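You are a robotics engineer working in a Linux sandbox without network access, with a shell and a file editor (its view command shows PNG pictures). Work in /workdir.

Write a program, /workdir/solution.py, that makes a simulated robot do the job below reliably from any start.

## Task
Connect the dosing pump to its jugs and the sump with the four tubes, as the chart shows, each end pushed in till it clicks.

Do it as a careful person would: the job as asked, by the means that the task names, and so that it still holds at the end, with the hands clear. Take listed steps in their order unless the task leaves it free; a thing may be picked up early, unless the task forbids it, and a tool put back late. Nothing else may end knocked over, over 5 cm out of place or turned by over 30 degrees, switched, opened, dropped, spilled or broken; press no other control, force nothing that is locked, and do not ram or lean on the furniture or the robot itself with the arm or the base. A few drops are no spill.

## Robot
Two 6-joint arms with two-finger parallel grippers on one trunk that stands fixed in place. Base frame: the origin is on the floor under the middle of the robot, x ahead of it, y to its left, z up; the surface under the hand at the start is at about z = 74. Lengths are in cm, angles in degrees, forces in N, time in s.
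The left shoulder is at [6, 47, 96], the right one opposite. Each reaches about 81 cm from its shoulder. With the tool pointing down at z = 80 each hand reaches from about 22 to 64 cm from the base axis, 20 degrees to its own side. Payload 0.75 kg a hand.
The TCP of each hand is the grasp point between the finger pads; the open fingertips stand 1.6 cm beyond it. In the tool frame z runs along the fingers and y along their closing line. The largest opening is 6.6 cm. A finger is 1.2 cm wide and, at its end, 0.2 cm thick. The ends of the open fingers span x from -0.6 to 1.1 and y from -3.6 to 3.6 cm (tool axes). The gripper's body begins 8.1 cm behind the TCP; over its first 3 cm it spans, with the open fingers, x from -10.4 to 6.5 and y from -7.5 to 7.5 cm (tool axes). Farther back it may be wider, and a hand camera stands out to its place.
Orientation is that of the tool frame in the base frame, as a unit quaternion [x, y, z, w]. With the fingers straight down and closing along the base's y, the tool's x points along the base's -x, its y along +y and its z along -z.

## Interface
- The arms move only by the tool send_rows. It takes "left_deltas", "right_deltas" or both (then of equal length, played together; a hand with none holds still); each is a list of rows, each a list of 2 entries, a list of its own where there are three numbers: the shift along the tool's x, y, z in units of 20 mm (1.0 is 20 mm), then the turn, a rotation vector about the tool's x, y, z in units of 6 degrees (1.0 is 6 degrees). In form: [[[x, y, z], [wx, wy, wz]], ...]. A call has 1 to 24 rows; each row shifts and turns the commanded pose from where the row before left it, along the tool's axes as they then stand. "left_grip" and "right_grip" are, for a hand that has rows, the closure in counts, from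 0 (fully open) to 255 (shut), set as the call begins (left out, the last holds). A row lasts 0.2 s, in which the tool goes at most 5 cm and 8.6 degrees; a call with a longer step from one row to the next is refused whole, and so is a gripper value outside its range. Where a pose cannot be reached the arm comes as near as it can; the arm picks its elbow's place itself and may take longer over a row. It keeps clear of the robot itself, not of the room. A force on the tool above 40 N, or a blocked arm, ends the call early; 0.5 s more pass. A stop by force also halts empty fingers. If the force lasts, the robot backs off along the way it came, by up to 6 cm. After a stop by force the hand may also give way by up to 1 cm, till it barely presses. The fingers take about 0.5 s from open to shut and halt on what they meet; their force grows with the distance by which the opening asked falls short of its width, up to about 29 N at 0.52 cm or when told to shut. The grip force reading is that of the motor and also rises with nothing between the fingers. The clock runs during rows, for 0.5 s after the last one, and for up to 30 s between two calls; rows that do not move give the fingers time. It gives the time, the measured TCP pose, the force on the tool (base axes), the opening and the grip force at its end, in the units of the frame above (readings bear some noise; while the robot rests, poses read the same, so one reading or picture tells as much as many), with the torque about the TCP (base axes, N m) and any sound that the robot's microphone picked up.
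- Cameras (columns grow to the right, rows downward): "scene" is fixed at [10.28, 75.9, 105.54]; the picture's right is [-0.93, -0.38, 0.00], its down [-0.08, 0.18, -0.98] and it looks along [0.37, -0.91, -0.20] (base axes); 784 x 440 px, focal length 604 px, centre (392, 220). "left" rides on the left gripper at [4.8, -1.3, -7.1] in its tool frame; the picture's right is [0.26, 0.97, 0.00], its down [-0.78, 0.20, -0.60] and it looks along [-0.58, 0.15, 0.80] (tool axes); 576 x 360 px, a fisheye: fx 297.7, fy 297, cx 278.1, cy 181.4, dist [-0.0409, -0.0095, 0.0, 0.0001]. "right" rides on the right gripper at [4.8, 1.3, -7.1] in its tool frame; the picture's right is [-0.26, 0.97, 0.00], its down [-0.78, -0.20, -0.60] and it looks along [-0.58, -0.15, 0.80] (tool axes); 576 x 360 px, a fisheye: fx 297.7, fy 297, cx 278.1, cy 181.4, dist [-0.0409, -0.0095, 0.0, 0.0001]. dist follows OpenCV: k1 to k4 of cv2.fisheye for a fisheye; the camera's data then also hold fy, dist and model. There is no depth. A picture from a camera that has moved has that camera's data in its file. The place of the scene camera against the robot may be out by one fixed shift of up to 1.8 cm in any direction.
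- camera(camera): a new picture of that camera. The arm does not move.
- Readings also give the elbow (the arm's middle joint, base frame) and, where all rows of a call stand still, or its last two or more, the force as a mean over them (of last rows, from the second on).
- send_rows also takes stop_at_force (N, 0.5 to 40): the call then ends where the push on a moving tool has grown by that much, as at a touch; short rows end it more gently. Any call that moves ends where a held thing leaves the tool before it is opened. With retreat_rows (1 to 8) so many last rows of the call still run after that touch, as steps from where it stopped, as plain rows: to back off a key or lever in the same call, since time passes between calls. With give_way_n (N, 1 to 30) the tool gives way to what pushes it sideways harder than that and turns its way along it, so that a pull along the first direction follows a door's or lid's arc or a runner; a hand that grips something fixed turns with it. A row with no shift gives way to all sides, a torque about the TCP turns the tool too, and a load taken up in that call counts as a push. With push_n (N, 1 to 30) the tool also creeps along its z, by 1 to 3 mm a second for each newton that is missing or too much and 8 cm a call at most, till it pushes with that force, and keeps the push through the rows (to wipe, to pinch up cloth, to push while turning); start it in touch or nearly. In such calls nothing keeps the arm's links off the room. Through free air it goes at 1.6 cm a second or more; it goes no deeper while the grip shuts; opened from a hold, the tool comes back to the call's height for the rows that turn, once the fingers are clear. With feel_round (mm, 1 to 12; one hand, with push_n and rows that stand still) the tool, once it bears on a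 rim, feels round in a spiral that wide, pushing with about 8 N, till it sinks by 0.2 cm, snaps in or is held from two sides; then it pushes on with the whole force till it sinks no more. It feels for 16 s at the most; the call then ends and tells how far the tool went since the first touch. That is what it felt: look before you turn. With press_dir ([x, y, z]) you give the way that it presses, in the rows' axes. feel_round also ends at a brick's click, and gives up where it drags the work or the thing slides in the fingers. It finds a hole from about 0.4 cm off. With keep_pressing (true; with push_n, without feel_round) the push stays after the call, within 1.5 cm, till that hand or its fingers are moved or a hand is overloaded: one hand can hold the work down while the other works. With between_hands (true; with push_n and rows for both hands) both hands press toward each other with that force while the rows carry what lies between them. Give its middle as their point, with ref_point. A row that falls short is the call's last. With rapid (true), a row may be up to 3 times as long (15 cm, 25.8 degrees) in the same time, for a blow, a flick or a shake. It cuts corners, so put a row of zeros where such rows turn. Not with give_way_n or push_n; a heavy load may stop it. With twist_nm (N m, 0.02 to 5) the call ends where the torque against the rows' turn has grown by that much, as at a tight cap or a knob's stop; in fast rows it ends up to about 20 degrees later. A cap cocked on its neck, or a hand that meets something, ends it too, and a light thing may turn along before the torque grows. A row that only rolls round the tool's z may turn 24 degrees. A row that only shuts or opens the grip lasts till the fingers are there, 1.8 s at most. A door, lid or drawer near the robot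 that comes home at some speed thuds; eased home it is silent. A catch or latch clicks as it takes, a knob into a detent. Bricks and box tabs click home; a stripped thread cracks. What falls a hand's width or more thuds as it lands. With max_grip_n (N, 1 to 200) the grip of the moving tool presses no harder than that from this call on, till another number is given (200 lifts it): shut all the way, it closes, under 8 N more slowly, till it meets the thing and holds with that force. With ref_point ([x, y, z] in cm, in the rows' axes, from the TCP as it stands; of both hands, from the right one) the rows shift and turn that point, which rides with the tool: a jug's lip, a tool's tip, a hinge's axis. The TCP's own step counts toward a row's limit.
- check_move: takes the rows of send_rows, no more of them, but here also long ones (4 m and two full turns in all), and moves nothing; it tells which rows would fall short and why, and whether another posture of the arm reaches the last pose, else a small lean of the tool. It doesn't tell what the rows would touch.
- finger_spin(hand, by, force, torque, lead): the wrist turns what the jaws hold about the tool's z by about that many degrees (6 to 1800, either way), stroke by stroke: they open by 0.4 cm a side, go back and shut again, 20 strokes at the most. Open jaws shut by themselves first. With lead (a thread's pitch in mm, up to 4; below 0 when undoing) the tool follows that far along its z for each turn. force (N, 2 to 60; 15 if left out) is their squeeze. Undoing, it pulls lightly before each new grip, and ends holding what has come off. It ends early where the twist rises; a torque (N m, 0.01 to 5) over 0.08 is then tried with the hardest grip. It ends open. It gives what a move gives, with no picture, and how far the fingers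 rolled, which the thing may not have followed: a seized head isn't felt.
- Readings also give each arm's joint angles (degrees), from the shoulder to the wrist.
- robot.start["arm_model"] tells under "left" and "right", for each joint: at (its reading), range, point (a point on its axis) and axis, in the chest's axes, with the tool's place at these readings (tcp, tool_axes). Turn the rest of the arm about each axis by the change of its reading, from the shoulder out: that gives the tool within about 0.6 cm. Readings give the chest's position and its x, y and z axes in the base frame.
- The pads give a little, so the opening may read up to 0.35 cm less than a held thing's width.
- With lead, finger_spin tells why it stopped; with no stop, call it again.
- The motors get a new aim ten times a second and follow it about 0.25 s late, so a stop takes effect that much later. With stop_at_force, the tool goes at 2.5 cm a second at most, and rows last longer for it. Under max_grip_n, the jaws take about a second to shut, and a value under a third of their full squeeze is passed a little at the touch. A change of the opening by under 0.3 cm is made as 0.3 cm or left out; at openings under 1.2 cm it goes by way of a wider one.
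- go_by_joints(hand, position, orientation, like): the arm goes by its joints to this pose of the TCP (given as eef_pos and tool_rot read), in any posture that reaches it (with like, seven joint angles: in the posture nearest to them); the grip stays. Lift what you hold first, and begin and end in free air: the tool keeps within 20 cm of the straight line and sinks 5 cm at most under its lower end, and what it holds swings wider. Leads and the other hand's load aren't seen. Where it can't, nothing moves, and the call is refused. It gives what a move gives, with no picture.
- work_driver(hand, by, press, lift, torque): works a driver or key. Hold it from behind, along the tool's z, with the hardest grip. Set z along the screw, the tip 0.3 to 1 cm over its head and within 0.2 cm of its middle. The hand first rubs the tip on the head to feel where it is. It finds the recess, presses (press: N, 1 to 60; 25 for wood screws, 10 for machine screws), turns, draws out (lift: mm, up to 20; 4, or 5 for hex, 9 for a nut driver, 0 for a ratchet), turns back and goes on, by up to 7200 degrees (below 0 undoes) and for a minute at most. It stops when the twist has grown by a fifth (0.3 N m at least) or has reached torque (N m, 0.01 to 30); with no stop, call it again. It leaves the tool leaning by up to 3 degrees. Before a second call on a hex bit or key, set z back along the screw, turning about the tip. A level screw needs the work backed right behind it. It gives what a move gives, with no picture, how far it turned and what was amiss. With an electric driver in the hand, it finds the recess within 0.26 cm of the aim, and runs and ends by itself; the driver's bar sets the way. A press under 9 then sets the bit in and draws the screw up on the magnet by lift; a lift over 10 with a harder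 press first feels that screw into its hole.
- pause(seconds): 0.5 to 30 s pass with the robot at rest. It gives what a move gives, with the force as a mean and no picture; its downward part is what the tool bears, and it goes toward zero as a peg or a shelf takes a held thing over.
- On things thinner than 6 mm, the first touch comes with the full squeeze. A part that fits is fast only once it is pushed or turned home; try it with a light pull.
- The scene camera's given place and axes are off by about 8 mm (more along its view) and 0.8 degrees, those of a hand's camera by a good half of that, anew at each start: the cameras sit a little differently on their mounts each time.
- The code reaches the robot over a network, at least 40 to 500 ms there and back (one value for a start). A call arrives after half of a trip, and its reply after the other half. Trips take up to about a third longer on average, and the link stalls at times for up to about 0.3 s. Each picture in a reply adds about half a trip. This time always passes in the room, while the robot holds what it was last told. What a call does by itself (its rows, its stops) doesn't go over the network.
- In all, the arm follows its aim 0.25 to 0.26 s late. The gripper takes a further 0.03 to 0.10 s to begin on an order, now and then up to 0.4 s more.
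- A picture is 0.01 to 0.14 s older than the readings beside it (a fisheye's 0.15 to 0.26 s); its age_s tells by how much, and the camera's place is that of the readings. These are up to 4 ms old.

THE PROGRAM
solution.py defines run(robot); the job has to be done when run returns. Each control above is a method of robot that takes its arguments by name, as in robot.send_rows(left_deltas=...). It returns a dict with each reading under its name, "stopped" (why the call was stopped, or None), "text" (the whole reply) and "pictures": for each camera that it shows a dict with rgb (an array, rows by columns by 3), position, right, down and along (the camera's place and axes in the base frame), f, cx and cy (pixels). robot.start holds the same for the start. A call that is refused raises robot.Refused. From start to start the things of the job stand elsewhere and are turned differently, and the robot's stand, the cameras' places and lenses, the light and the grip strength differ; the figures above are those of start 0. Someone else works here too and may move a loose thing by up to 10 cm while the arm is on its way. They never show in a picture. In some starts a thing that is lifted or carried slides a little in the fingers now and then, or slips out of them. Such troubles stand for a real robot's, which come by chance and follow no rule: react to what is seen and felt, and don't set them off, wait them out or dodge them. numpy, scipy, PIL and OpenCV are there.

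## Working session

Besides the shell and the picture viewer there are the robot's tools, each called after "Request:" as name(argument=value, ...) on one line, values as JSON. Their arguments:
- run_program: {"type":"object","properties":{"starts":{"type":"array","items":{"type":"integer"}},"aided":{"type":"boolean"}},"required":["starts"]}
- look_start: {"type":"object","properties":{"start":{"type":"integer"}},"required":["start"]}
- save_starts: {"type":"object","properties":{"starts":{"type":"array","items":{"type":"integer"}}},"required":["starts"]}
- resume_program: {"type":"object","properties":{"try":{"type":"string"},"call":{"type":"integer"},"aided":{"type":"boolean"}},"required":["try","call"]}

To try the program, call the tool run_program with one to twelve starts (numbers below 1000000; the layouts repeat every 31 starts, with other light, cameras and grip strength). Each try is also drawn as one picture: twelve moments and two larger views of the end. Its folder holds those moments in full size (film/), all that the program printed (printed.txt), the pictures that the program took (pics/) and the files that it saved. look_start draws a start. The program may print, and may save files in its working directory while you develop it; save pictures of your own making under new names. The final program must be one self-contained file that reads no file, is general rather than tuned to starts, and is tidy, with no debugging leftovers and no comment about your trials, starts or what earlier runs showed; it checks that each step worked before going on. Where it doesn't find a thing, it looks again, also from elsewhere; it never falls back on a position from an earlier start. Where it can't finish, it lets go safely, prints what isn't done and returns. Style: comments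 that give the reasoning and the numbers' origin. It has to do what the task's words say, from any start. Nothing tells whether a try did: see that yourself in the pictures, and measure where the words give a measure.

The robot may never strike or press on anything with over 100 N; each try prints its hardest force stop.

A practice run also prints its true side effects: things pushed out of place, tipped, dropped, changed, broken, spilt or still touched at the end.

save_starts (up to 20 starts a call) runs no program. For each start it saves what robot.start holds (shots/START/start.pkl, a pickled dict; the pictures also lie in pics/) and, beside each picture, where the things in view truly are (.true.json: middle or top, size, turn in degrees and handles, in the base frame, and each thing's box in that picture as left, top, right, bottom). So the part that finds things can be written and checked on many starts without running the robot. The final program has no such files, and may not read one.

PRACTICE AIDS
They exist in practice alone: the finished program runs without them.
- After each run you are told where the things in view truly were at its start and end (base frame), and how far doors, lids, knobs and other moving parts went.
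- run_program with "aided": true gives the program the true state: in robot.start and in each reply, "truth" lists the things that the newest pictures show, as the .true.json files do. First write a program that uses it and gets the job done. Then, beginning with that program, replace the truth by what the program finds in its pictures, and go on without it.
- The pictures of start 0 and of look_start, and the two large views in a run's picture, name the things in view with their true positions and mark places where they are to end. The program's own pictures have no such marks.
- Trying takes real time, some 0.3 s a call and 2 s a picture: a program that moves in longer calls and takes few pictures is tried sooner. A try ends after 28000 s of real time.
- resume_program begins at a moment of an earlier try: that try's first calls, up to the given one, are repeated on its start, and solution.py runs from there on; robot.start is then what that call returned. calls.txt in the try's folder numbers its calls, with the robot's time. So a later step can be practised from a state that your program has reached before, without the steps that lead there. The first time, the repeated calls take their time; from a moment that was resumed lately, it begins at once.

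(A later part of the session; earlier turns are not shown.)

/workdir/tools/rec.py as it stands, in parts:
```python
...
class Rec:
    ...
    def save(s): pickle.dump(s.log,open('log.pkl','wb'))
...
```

Request:
run_program(starts=[312,313,314,315,316,317,318,319,320,321,322,323])

```text
start 312: the program ran to its end; ended at 667 s after 406 calls; force stops 0; side effects: none; picture: runs/036_start312/film.png
truly, at the start (base frame, cm): red dosing tube middle [40.3, 8.0, 74.4]; red tube plug middle [40.4, -3.6, 74.8], turned 14.0 degrees; red tube plug middle [44.9, -2.7, 74.8], turned -170.0 degrees; blue dosing tube middle [29.5, 21.6, 74.4]; blue tube plug middle [29.2, 9.9, 74.8], turned -171.0 degrees; blue tube plug middle [33.8, 10.8, 74.8], turned 13.0 degrees; red dosing tube middle [34.7, -35.8, 74.5]; red tube plug middle [28.9, -25.7, 74.8], turned 17.0 degrees; red tube plug middle [33.8, -24.0, 74.8], turned -37.0 degrees; blue dosing tube middle [37.7, -28.3, 74.4]; blue tube plug middle [40.6, -16.7, 74.8], turned 155.0 degrees; blue tube plug middle [44.6, -19.3, 74.8], turned -15.0 degrees; buffer jug middle [51.1, 12.4, 79.9], turned -93.0 degrees; nano sump middle [55.4, -26.9, 79.3], turned -92.0 degrees; twin dosing pump middle [56.4, -4.4, 78.0], turned -92.0 degrees; calcium jug middle [53.0, 23.8, 79.9], turned -88.0 degrees
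truly, at the end (base frame, cm): red dosing tube middle [54.0, 12.3, 93.7]; red tube plug middle [50.0, 23.7, 85.7], turned 81.0 degrees; red tube plug middle [53.1, 2.7, 83.1], turned -130.0 degrees; blue dosing tube middle [54.2, 2.8, 92.8]; blue tube plug middle [48.1, 12.5, 85.7], turned 71.0 degrees; blue tube plug middle [52.7, -6.9, 83.2], turned -100.0 degrees; red dosing tube middle [54.4, -10.5, 94.0]; red tube plug middle [51.1, -21.6, 85.7], turned 111.0 degrees; red tube plug middle [52.9, -1.6, 83.2], turned -27.0 degrees; blue dosing tube middle [54.0, -18.3, 94.5]; blue tube plug middle [50.9, -28.0, 85.7], turned 107.0 degrees; blue tube plug middle [52.5, -11.2, 83.1], turned -38.0 degrees
pump B out: the plug lies askew in the fingers
All eight plugs clicked home.

start 313: the program ran to its end; ended at 852 s after 409 calls; force stops 0; side effects: none; picture: runs/036_start313/film.png
truly, at the start (base frame, cm): red dosing tube middle [45.2, 15.6, 74.3]; red tube plug middle [40.0, 6.1, 74.8], turned -30.0 degrees; red tube plug middle [44.0, 3.7, 74.8], turned 148.0 degrees; blue dosing tube middle [27.6, -0.9, 74.3]; blue tube plug middle [29.8, -12.3, 74.8], turned -158.0 degrees; blue tube plug middle [34.1, -10.6, 74.8], turned -161.0 degrees; red dosing tube middle [36.1, -37.1, 74.6]; red tube plug middle [27.6, -28.7, 74.8], turned -115.0 degrees; red tube plug middle [34.4, -25.1, 74.8], turned -74.0 degrees; blue dosing tube middle [34.6, -31.7, 74.8]; blue tube plug middle [40.0, -21.7, 74.9], turned -44.0 degrees; blue tube plug middle [43.7, -25.1, 74.7], turned -60.0 degrees; buffer jug middle [57.2, 8.2, 79.9], turned -88.0 degrees; calcium jug middle [54.2, 19.0, 79.9], turned -88.0 degrees; twin dosing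 pump middle [54.8, -9.0, 78.0], turned -81.0 degrees; nano sump middle [57.6, -34.3, 79.3], turned -97.0 degrees
truly, at the end (base frame, cm): red dosing tube middle [52.1, 6.1, 91.2]; red tube plug middle [51.2, 18.9, 85.8], turned 70.0 degrees; red tube plug middle [50.1, -2.7, 83.1], turned -139.0 degrees; blue dosing tube middle [57.5, -3.1, 92.1]; blue tube plug middle [54.3, 8.1, 85.7], turned 82.0 degrees; blue tube plug middle [51.6, -12.2, 83.1], turned -94.0 degrees; red dosing tube middle [55.9, -16.8, 93.3]; red tube plug middle [53.8, -28.6, 85.7], turned 104.0 degrees; red tube plug middle [50.8, -6.9, 83.2], turned -25.0 degrees; blue dosing tube middle [55.8, -23.4, 92.2]; blue tube plug middle [53.0, -34.9, 85.8], turned 99.0 degrees; blue tube plug middle [52.3, -16.4, 83.2], turned -25.0 degrees
sump B: the plug does not lie as it did
All eight plugs clicked home.

start 314: the program ran to its end; ended at 666 s after 385 calls; force stops 0; side effects: none; picture: runs/036_start314/film.png
truly, at the start (base frame, cm): red dosing tube middle [35.8, 27.4, 74.4]; red tube plug middle [36.5, 15.8, 74.8], turned 17.0 degrees; red tube plug middle [41.0, 16.9, 74.8], turned -168.0 degrees; blue dosing tube middle [28.0, 33.3, 74.4]; blue tube plug middle [28.1, 21.6, 74.8], turned -170.0 degrees; blue tube plug middle [32.6, 22.6, 74.8], turned 14.0 degrees; red dosing tube middle [29.2, -3.6, 74.4]; red tube plug middle [24.0, 6.9, 74.8], turned 17.0 degrees; red tube plug middle [28.5, 8.1, 74.8], turned -167.0 degrees; blue dosing tube middle [31.5, -15.7, 74.5]; blue tube plug middle [33.6, -4.1, 74.8], turned -109.0 degrees; blue tube plug middle [38.1, -6.1, 74.8], turned 155.0 degrees; buffer jug middle [51.7, 22.4, 79.9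], turned -93.0 degrees; twin dosing pump middle [50.2, 6.2, 78.0], turned -93.0 degrees; nano sump middle [51.3, -19.3, 79.3], turned -97.0 degrees; calcium jug middle [50.5, 34.1, 79.9], turned -93.0 degrees
truly, at the end (base frame, cm): red dosing tube middle [49.9, 22.6, 93.6]; red tube plug middle [47.5, 34.3, 85.7], turned 75.0 degrees; red tube plug middle [47.0, 13.3, 83.1], turned -141.0 degrees; blue dosing tube middle [50.8, 11.7, 93.6]; blue tube plug middle [48.7, 22.6, 85.8], turned 72.0 degrees; blue tube plug middle [46.5, 3.7, 83.2], turned -128.0 degrees; red dosing tube middle [49.7, -1.1, 93.6]; red tube plug middle [47.5, -13.5, 85.7], turned 100.0 degrees; red tube plug middle [46.8, 9.0, 83.2], turned -22.0 degrees; blue dosing tube middle [49.1, -8.9, 94.1]; blue tube plug middle [46.6, -19.9, 85.7], turned 98.0 degrees; blue tube plug middle [46.3, -0.5, 83.2], turned -37.0 degrees; calcium jug middle [50.5, 34.1, 79.9], turned -93.0 degrees; buffer jug middle [51.7, 22.4, 79.9], turned -93.0 degrees
All eight plugs clicked home.

start 315: the program ran to its end; ended at 674 s after 403 calls; force stops 0; side effects: none; picture: runs/036_start315/film.png
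truly, at the start (base frame, cm): red dosing tube middle [29.0, -1.5, 74.3]; red tube plug middle [25.3, -12.9, 74.8], turned 13.0 degrees; red tube plug middle [29.7, -11.9, 74.8], turned -168.0 degrees; blue dosing tube middle [22.8, 13.2, 74.4]; blue tube plug middle [22.6, 1.5, 74.8], turned -171.0 degrees; blue tube plug middle [27.1, 2.3, 74.8], turned -172.0 degrees; red dosing tube middle [26.2, -44.5, 74.4]; red tube plug middle [22.1, -33.6, 74.8], turned 11.0 degrees; red tube plug middle [26.6, -32.8, 74.8], turned -172.0 degrees; blue dosing tube middle [35.9, -34.4, 74.4]; blue tube plug middle [29.4, -24.6, 74.8], turned -160.0 degrees; blue tube plug middle [33.6, -22.9, 74.8], turned 25.0 degrees; buffer jug middle [42.2, 1.7, 79.9], turned -89.0 degrees; twin dosing pump middle [43.5, -15.9, 78.0], turned -96.0 degrees; calcium jug middle [45.9, 13.1, 79.9], turned -95.0 degrees; nano sump middle [47.1, -38.3, 79.3], turned -90.0 degrees
truly, at the end (base frame, cm): red dosing tube middle [38.4, 1.5, 92.9]; red tube plug middle [43.0, 13.3, 85.7], turned 49.0 degrees; red tube plug middle [40.6, -8.7, 83.1], turned 103.0 degrees; blue dosing tube middle [43.8, -8.6, 92.4]; blue tube plug middle [39.2, 1.7, 85.9], turned 101.0 degrees; blue tube plug middle [39.6, -18.2, 83.2], turned -59.0 degrees; red dosing tube middle [37.3, -25.0, 82.5]; red tube plug middle [40.2, -12.9, 83.2], turned 25.0 degrees; red tube plug middle [42.6, -33.1, 85.8], turned -113.0 degrees; blue dosing tube middle [43.8, -29.3, 94.3]; blue tube plug middle [42.6, -39.5, 85.7], turned 80.0 degrees; blue tube plug middle [39.2, -22.5, 83.2], turned -29.0 degrees; nano sump middle [47.1, -38.3, 79.3], turned -90.0 degrees; twin dosing pump middle [43.5, -16.0, 78.0], turned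 -96.0 degrees
All eight plugs clicked home.

start 316: the program ran to its end; ended at 704 s after 407 calls; force stops 0; side effects: none; picture: runs/036_start316/film.png
truly, at the start (base frame, cm): red dosing tube middle [39.5, -5.0, 74.3]; red tube plug middle [32.6, -14.6, 74.8], turned -19.0 degrees; red tube plug middle [36.9, -16.2, 74.8], turned 159.0 degrees; blue dosing tube middle [31.2, 6.4, 74.4]; blue tube plug middle [31.5, -5.3, 74.8], turned -169.0 degrees; blue tube plug middle [36.0, -4.3, 74.8], turned 44.0 degrees; red dosing tube middle [29.3, -40.6, 74.4]; red tube plug middle [29.0, -28.9, 74.8], turned -8.0 degrees; red tube plug middle [33.5, -29.7, 74.8], turned 168.0 degrees; blue dosing tube middle [42.4, -29.7, 74.4]; blue tube plug middle [40.9, -18.1, 74.8], turned 174.0 degrees; blue tube plug middle [45.5, -18.4, 74.8], turned -1.0 degrees; nano sump middle [57.4, -38.5, 79.3], turned -79.0 degrees; twin dosing pump middle [55.9, -14.9, 78.0], turned -95.0 degrees; calcium jug middle [54.6, 14.8, 79.9], turned -95.0 degrees; buffer jug middle [59.1, 2.0, 79.9], turned -77.0 degrees
truly, at the end (base frame, cm): red dosing tube middle [53.9, 2.7, 93.6]; red tube plug middle [51.7, 15.0, 85.8], turned 70.0 degrees; red tube plug middle [52.8, -7.7, 83.1], turned -169.0 degrees; blue dosing tube middle [57.7, -9.6, 93.1]; blue tube plug middle [56.2, 1.3, 85.8], turned 78.0 degrees; blue tube plug middle [52.1, -17.2, 83.2], turned -96.0 degrees; red dosing tube middle [55.8, -22.6, 93.4]; red tube plug middle [52.0, -34.2, 85.7], turned 109.0 degrees; red tube plug middle [52.5, -11.9, 83.1], turned -35.0 degrees; blue dosing tube middle [54.9, -28.8, 92.4]; blue tube plug middle [53.2, -40.5, 85.7], turned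 110.0 degrees; blue tube plug middle [51.7, -21.5, 83.2], turned -30.0 degrees; nano sump middle [57.4, -38.5, 79.3], turned -79.0 degrees
All eight plugs clicked home.

start 317: the program ran to its end; ended at 672 s after 396 calls; force stops 0; side effects: none; picture: runs/036_start317/film.png
truly, at the start (base frame, cm): red dosing tube middle [44.4, 20.8, 74.4]; red tube plug middle [39.9, 10.1, 74.8], turned -9.0 degrees; red tube plug middle [44.4, 9.2, 74.8], turned 166.0 degrees; blue dosing tube middle [27.3, 21.6, 74.3]; blue tube plug middle [31.6, 10.7, 74.8], turned -147.0 degrees; blue tube plug middle [35.4, 13.2, 74.8], turned -147.0 degrees; red dosing tube middle [43.1, -11.7, 74.4]; red tube plug middle [35.0, -3.3, 74.8], turned 35.0 degrees; red tube plug middle [38.9, -0.8, 74.8], turned -149.0 degrees; blue dosing tube middle [45.6, -20.0, 74.5]; blue tube plug middle [41.0, -9.5, 74.8], turned 9.0 degrees; blue tube plug middle [45.4, -8.2, 74.8], turned 16.0 degrees; buffer jug middle [55.3, 16.2, 79.9], turned -84.0 degrees; calcium jug middle [59.2, 28.8, 79.9], turned -82.0 degrees; twin dosing pump middle [56.0, -0.3, 78.0], turned -98.0 degrees; nano sump middle [55.7, -25.8, 79.3], turned -97.0 degrees
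truly, at the end (base frame, cm): red dosing tube middle [57.4, 16.4, 93.6]; red tube plug middle [56.2, 28.4, 85.7], turned 92.0 degrees; red tube plug middle [53.4, 7.0, 83.1], turned -107.0 degrees; blue dosing tube middle [56.8, 5.5, 92.5]; blue tube plug middle [52.3, 15.8, 85.8], turned 70.0 degrees; blue tube plug middle [52.1, -2.5, 83.2], turned -149.0 degrees; red dosing tube middle [54.9, -7.7, 93.4]; red tube plug middle [51.8, -20.0, 85.7], turned 117.0 degrees; red tube plug middle [52.8, 2.8, 83.2], turned -28.0 degrees; blue dosing tube middle [53.9, -15.6, 94.0]; blue tube plug middle [51.1, -26.4, 85.7], turned 87.0 degrees; blue tube plug middle [51.6, -6.7, 83.2], turned -23.0 degrees
sump B: the plug does not lie as it did
All eight plugs clicked home.

start 318: the program ran to its end; ended at 623 s after 380 calls; force stops 0; side effects: none; picture: runs/036_start318/film.png
truly, at the start (base frame, cm): red dosing tube middle [39.9, 10.5, 74.3]; red tube plug middle [36.0, -0.8, 74.8], turned 13.0 degrees; red tube plug middle [40.4, 0.1, 74.8], turned -169.0 degrees; blue dosing tube middle [29.6, 21.7, 74.4]; blue tube plug middle [33.6, 10.7, 74.8], turned -150.0 degrees; blue tube plug middle [37.5, 13.1, 74.8], turned -155.0 degrees; red dosing tube middle [34.3, -28.2, 74.4]; red tube plug middle [30.3, -17.2, 74.8], turned 10.0 degrees; red tube plug middle [34.9, -16.5, 74.8], turned -173.0 degrees; blue dosing tube middle [43.6, -27.1, 74.4]; blue tube plug middle [42.3, -15.4, 74.8], turned 173.0 degrees; blue tube plug middle [46.9, -15.8, 74.8], turned -2.0 degrees; buffer jug middle [52.7, 16.3, 79.9], turned -84.0 degrees; twin dosing pump middle [54.1, 0.2, 78.0], turned -93.0 degrees; calcium jug middle [56.0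, 29.5, 79.9], turned -98.0 degrees; nano sump middle [56.9, -22.1, 79.3], turned -82.0 degrees
truly, at the end (base frame, cm): red dosing tube middle [50.4, 17.5, 93.7]; red tube plug middle [53.0, 30.0, 85.8], turned 63.0 degrees; red tube plug middle [50.8, 7.3, 83.1], turned 150.0 degrees; blue dosing tube middle [53.7, 5.7, 93.3]; blue tube plug middle [49.7, 16.0, 85.7], turned 68.0 degrees; blue tube plug middle [50.2, -2.3, 83.2], turned -147.0 degrees; red dosing tube middle [53.8, -5.9, 93.8]; red tube plug middle [51.8, -17.5, 85.7], turned 109.0 degrees; red tube plug middle [50.6, 3.1, 83.2], turned -35.0 degrees; blue dosing tube middle [54.0, -13.3, 94.1]; blue tube plug middle [52.6, -23.9, 85.8], turned 107.0 degrees; blue tube plug middle [49.9, -6.5, 83.1], turned -37.0 degrees
All eight plugs clicked home.

start 319: the program ran to its end; ended at 752 s after 426 calls; force stops 0; side effects: none; picture: runs/036_start319/film.png
truly, at the start (base frame, cm): red dosing tube middle [45.5, 9.6, 74.3]; red tube plug middle [40.7, 0.3, 74.8], turned -35.0 degrees; red tube plug middle [44.5, -2.4, 74.8], turned 144.0 degrees; blue dosing tube middle [29.2, 6.9, 74.4]; blue tube plug middle [29.0, -4.8, 74.8], turned -171.0 degrees; blue tube plug middle [33.5, -4.0, 74.8], turned 13.0 degrees; red dosing tube middle [32.9, -26.9, 74.4]; red tube plug middle [29.7, -15.6, 74.8], turned 6.0 degrees; red tube plug middle [34.3, -15.3, 74.8], turned -177.0 degrees; blue dosing tube middle [42.8, -24.6, 74.4]; blue tube plug middle [40.4, -13.2, 74.8], turned 178.0 degrees; blue tube plug middle [45.0, -13.1, 74.8], turned 3.0 degrees; buffer jug middle [53.5, 11.1, 79.9], turned -97.0 degrees; calcium jug middle [51.8, 23.0, 79.9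], turned -91.0 degrees; twin dosing pump middle [54.1, -5.7, 78.0], turned -96.0 degrees; nano sump middle [53.4, -28.9, 79.3], turned -83.0 degrees
truly, at the end (base frame, cm): red dosing tube middle [53.0, 12.4, 92.5]; red tube plug middle [48.8, 23.0, 85.7], turned 71.0 degrees; red tube plug middle [51.3, 1.6, 83.1], turned -151.0 degrees; blue dosing tube middle [54.3, 0.6, 93.1]; blue tube plug middle [50.6, 11.5, 85.7], turned 79.0 degrees; blue tube plug middle [50.2, -7.9, 83.1], turned -137.0 degrees; red dosing tube middle [52.3, -12.7, 93.5]; red tube plug middle [48.3, -24.3, 85.7], turned 109.0 degrees; red tube plug middle [50.9, -2.6, 83.1], turned -36.0 degrees; blue dosing tube middle [51.5, -20.2, 94.5]; blue tube plug middle [49.0, -30.6, 85.8], turned 95.0 degrees; blue tube plug middle [49.8, -12.2, 83.2], turned -43.0 degrees; nano sump middle [53.4, -28.9, 79.3], turned -83.0 degrees; calcium jug middle [51.8, 23.0, 79.9], turned -91.0 degrees
All eight plugs clicked home.

start 320: the program ran to its end; ended at 692 s after 383 calls; force stops 0; side effects: none; picture: runs/036_start320/film.png
truly, at the start (base frame, cm): red dosing tube middle [32.2, 2.6, 74.4]; red tube plug middle [30.8, -8.9, 74.8], turned 5.0 degrees; red tube plug middle [34.9, -8.7, 74.8], turned 178.0 degrees; blue dosing tube middle [32.6, 14.7, 74.4]; blue tube plug middle [26.9, 4.0, 74.8], turned 151.0 degrees; blue tube plug middle [33.7, 3.0, 74.8], turned -98.0 degrees; red dosing tube middle [26.2, -31.5, 74.4]; red tube plug middle [23.6, -20.1, 74.8], turned 3.0 degrees; red tube plug middle [28.2, -20.0, 74.8], turned 179.0 degrees; blue dosing tube middle [41.7, -25.4, 74.4]; blue tube plug middle [37.5, -14.5, 74.8], turned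 -172.0 degrees; blue tube plug middle [42.0, -13.7, 74.8], turned 13.0 degrees; nano sump middle [51.7, -34.3, 79.3], turned -89.0 degrees; buffer jug middle [47.3, 6.9, 79.9], turned -101.0 degrees; calcium jug middle [49.5, 19.0, 79.9], turned -90.0 degrees; twin dosing pump middle [51.9, -11.2, 78.0], turned -101.0 degrees
truly, at the end (base frame, cm): red dosing tube middle [50.4, 6.9, 93.4]; red tube plug middle [46.5, 19.0, 85.7], turned 72.0 degrees; red tube plug middle [49.6, -3.7, 83.1], turned -142.0 degrees; blue dosing tube middle [50.6, -2.7, 92.4]; blue tube plug middle [44.4, 7.5, 85.9], turned 106.0 degrees; blue tube plug middle [47.9, -13.1, 83.2], turned -91.0 degrees; red dosing tube middle [50.7, -17.4, 93.5]; red tube plug middle [47.2, -29.1, 85.8], turned 119.0 degrees; red tube plug middle [48.9, -7.9, 83.1], turned -43.0 degrees; blue dosing tube middle [49.7, -25.1, 94.3]; blue tube plug middle [47.2, -35.5, 85.8], turned 89.0 degrees; blue tube plug middle [47.1, -17.4, 83.2], turned -44.0 degrees; nano sump middle [51.7, -34.3, 79.3], turned -89.0 degrees
All eight plugs clicked home.

start 321: the program ran to its end; ended at 853 s after 405 calls; force stops 0; side effects: none; picture: runs/036_start321/film.png
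truly, at the start (base frame, cm): red dosing tube middle [31.7, 0.1, 74.4]; red tube plug middle [33.6, -11.4, 74.8], turned 24.0 degrees; red tube plug middle [37.9, -9.8, 74.8], turned -161.0 degrees; blue dosing tube middle [22.7, 10.5, 74.3]; blue tube plug middle [23.1, -1.2, 74.8], turned -168.0 degrees; blue tube plug middle [27.6, -0.1, 74.8], turned 16.0 degrees; red dosing tube middle [27.7, -22.8, 74.4]; red tube plug middle [25.2, -11.4, 74.8], turned 3.0 degrees; red tube plug middle [29.8, -11.3, 74.8], turned 179.0 degrees; blue dosing tube middle [34.6, -36.1, 74.4]; blue tube plug middle [34.7, -24.4, 74.8], turned 166.0 degrees; blue tube plug middle [39.2, -25.4, 74.8], turned -9.0 degrees; buffer jug middle [49.0, 6.0, 79.9], turned -105.0 degrees; nano sump middle [52.8, -35.5, 79.3], turned -94.0 degrees; twin dosing pump middle [49.4, -10.8, 78.0], turned -92.0 degrees; calcium jug middle [49.3, 19.4, 79.9], turned -85.0 degrees
truly, at the end (base frame, cm): red dosing tube middle [48.7, 6.6, 93.2]; red tube plug middle [46.3, 19.1, 85.7], turned 61.0 degrees; red tube plug middle [46.0, -3.8, 83.1], turned -147.0 degrees; blue dosing tube middle [49.9, -3.9, 92.7]; blue tube plug middle [46.1, 6.7, 85.7], turned 101.0 degrees; blue tube plug middle [45.7, -13.4, 83.1], turned -65.0 degrees; red dosing tube middle [49.9, -17.5, 93.3]; red tube plug middle [48.7, -29.9, 85.7], turned 127.0 degrees; red tube plug middle [45.9, -8.0, 83.2], turned -27.0 degrees; blue dosing tube middle [50.2, -25.2, 93.6]; blue tube plug middle [48.2, -36.3, 85.7], turned 121.0 degrees; blue tube plug middle [45.6, -17.6, 83.2], turned -27.0 degrees; nano sump middle [52.8, -35.5, 79.3], turned -94.0 degrees; calcium jug middle [49.3, 19.3, 79.9], turned -85.0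 degrees
All eight plugs clicked home.

start 322: the program ran to its end; ended at 627 s after 380 calls; force stops 0; side effects: none; picture: runs/036_start322/film.png
truly, at the start (base frame, cm): red dosing tube middle [42.3, 18.6, 74.4]; red tube plug middle [39.4, 7.3, 74.8], turned -5.0 degrees; red tube plug middle [43.9, 7.0, 74.8], turned 175.0 degrees; blue dosing tube middle [37.3, 10.5, 74.4]; blue tube plug middle [39.3, -1.0, 74.8], turned -160.0 degrees; blue tube plug middle [43.6, 0.7, 74.8], turned 24.0 degrees; red dosing tube middle [31.7, -24.7, 74.4]; red tube plug middle [32.4, -13.0, 74.8], turned -13.0 degrees; red tube plug middle [36.9, -14.2, 74.8], turned 163.0 degrees; blue dosing tube middle [42.0, -19.6, 74.4]; blue tube plug middle [39.7, -8.1, 74.8], turned 178.0 degrees; blue tube plug middle [44.3, -8.1, 74.8], turned 3.0 degrees; buffer jug middle [51.4, 18.2, 79.9], turned -93.0 degrees; nano sump middle [55.6, -23.2, 79.3], turned -87.0 degrees; twin dosing pump middle [53.4, 1.2, 78.0], turned -84.0 degrees; calcium jug middle [56.1, 30.5, 79.9], turned -86.0 degrees
truly, at the end (base frame, cm): red dosing tube middle [53.5, 17.8, 93.4]; red tube plug middle [53.1, 30.3, 85.8], turned 90.0 degrees; red tube plug middle [49.1, 7.7, 83.1], turned -92.0 degrees; blue dosing tube middle [53.2, 7.4, 92.9]; blue tube plug middle [48.4, 18.4, 85.7], turned 89.0 degrees; blue tube plug middle [50.1, -1.8, 83.1], turned -144.0 degrees; red dosing tube middle [53.8, -6.6, 93.5]; red tube plug middle [50.9, -18.2, 85.8], turned 106.0 degrees; red tube plug middle [49.6, 3.5, 83.2], turned -25.0 degrees; blue dosing tube middle [53.5, -13.0, 92.4]; blue tube plug middle [51.2, -24.6, 85.8], turned 88.0 degrees
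calcium jug: the plug does not lie as it did
All eight plugs clicked home.

start 323: the program ran to its end; ended at 716 s after 393 calls; force stops 0; side effects: none; picture: runs/036_start323/film.png
truly, at the start (base frame, cm): red dosing tube middle [46.0, 13.4, 74.4]; red tube plug middle [44.6, 1.8, 74.8], turned 7.0 degrees; red tube plug middle [49.2, 2.2, 74.8], turned -178.0 degrees; blue dosing tube middle [37.4, 16.6, 74.4]; blue tube plug middle [35.0, 5.1, 74.8], turned 178.0 degrees; blue tube plug middle [39.6, 5.1, 74.8], turned 2.0 degrees; red dosing tube middle [30.7, -22.0, 74.5]; red tube plug middle [30.9, -10.2, 74.8], turned -13.0 degrees; red tube plug middle [36.6, -11.8, 74.8], turned -106.0 degrees; blue dosing tube middle [36.4, -13.5, 74.4]; blue tube plug middle [34.9, -1.9, 74.8], turned 173.0 degrees; blue tube plug middle [39.5, -2.2, 74.8], turned 3.0 degrees; buffer jug middle [56.7, 16.1, 79.9], turned -100.0 degrees; nano sump middle [54.6, -22.3, 79.3], turned -90.0 degrees; calcium jug middle [58.0, 28.4, 79.9], turned -87.0 degrees; twin dosing pump middle [58.8, -0.7, 78.0], turned -95.0 degrees
truly, at the end (base frame, cm): red dosing tube middle [57.5, 16.2, 93.8]; red tube plug middle [55.1, 28.2, 85.7], turned 92.0 degrees; red tube plug middle [55.7, 6.4, 83.1], turned -130.0 degrees; blue dosing tube middle [57.9, 5.7, 93.3]; blue tube plug middle [53.8, 16.6, 85.7], turned 71.0 degrees; blue tube plug middle [54.9, -3.1, 83.3], turned -158.0 degrees; red dosing tube middle [55.4, -6.8, 93.9]; red tube plug middle [50.1, -17.1, 85.7], turned 109.0 degrees; red tube plug middle [55.4, 2.1, 83.3], turned -18.0 degrees; blue dosing tube middle [54.6, -14.4, 94.6]; blue tube plug middle [50.1, -23.5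, 85.7], turned 99.0 degrees; blue tube plug middle [54.6, -7.4, 83.1], turned -50.0 degrees
All eight plugs clicked home.
```

```bash
cd /workdir/runs/036_start322; ls film; tail -14 calls.txt; python - <<'EOF'
from PIL import Image
import glob
f=sorted(glob.glob('film/*'))
im=Image.open('film.png');print(im.size)
im.crop((0,600,1280,1000)).save('/workdir/v/a.png')
EOF
```

```text
00_0s.png
01_23s.png
02_53s.png
03_93s.png
04_116s.png
05_151s.png
06_194s.png
07_248s.png
08_314s.png
09_417s.png
10_514s.png
11_627s.png
367 603.9 s send_rows
368 605.1 s send_rows
369 606.2 s send_rows
370 608.2 s send_rows
371 609.7 s send_rows
372 611.3 s send_rows
373 613.1 s send_rows
374 614.8 s send_rows
375 616.6 s send_rows
376 618.5 s send_rows
377 620.1 s send_rows
378 621.5 s send_rows
379 623.4 s send_rows
380 627.2 s send_rows
(1280, 1000)
```

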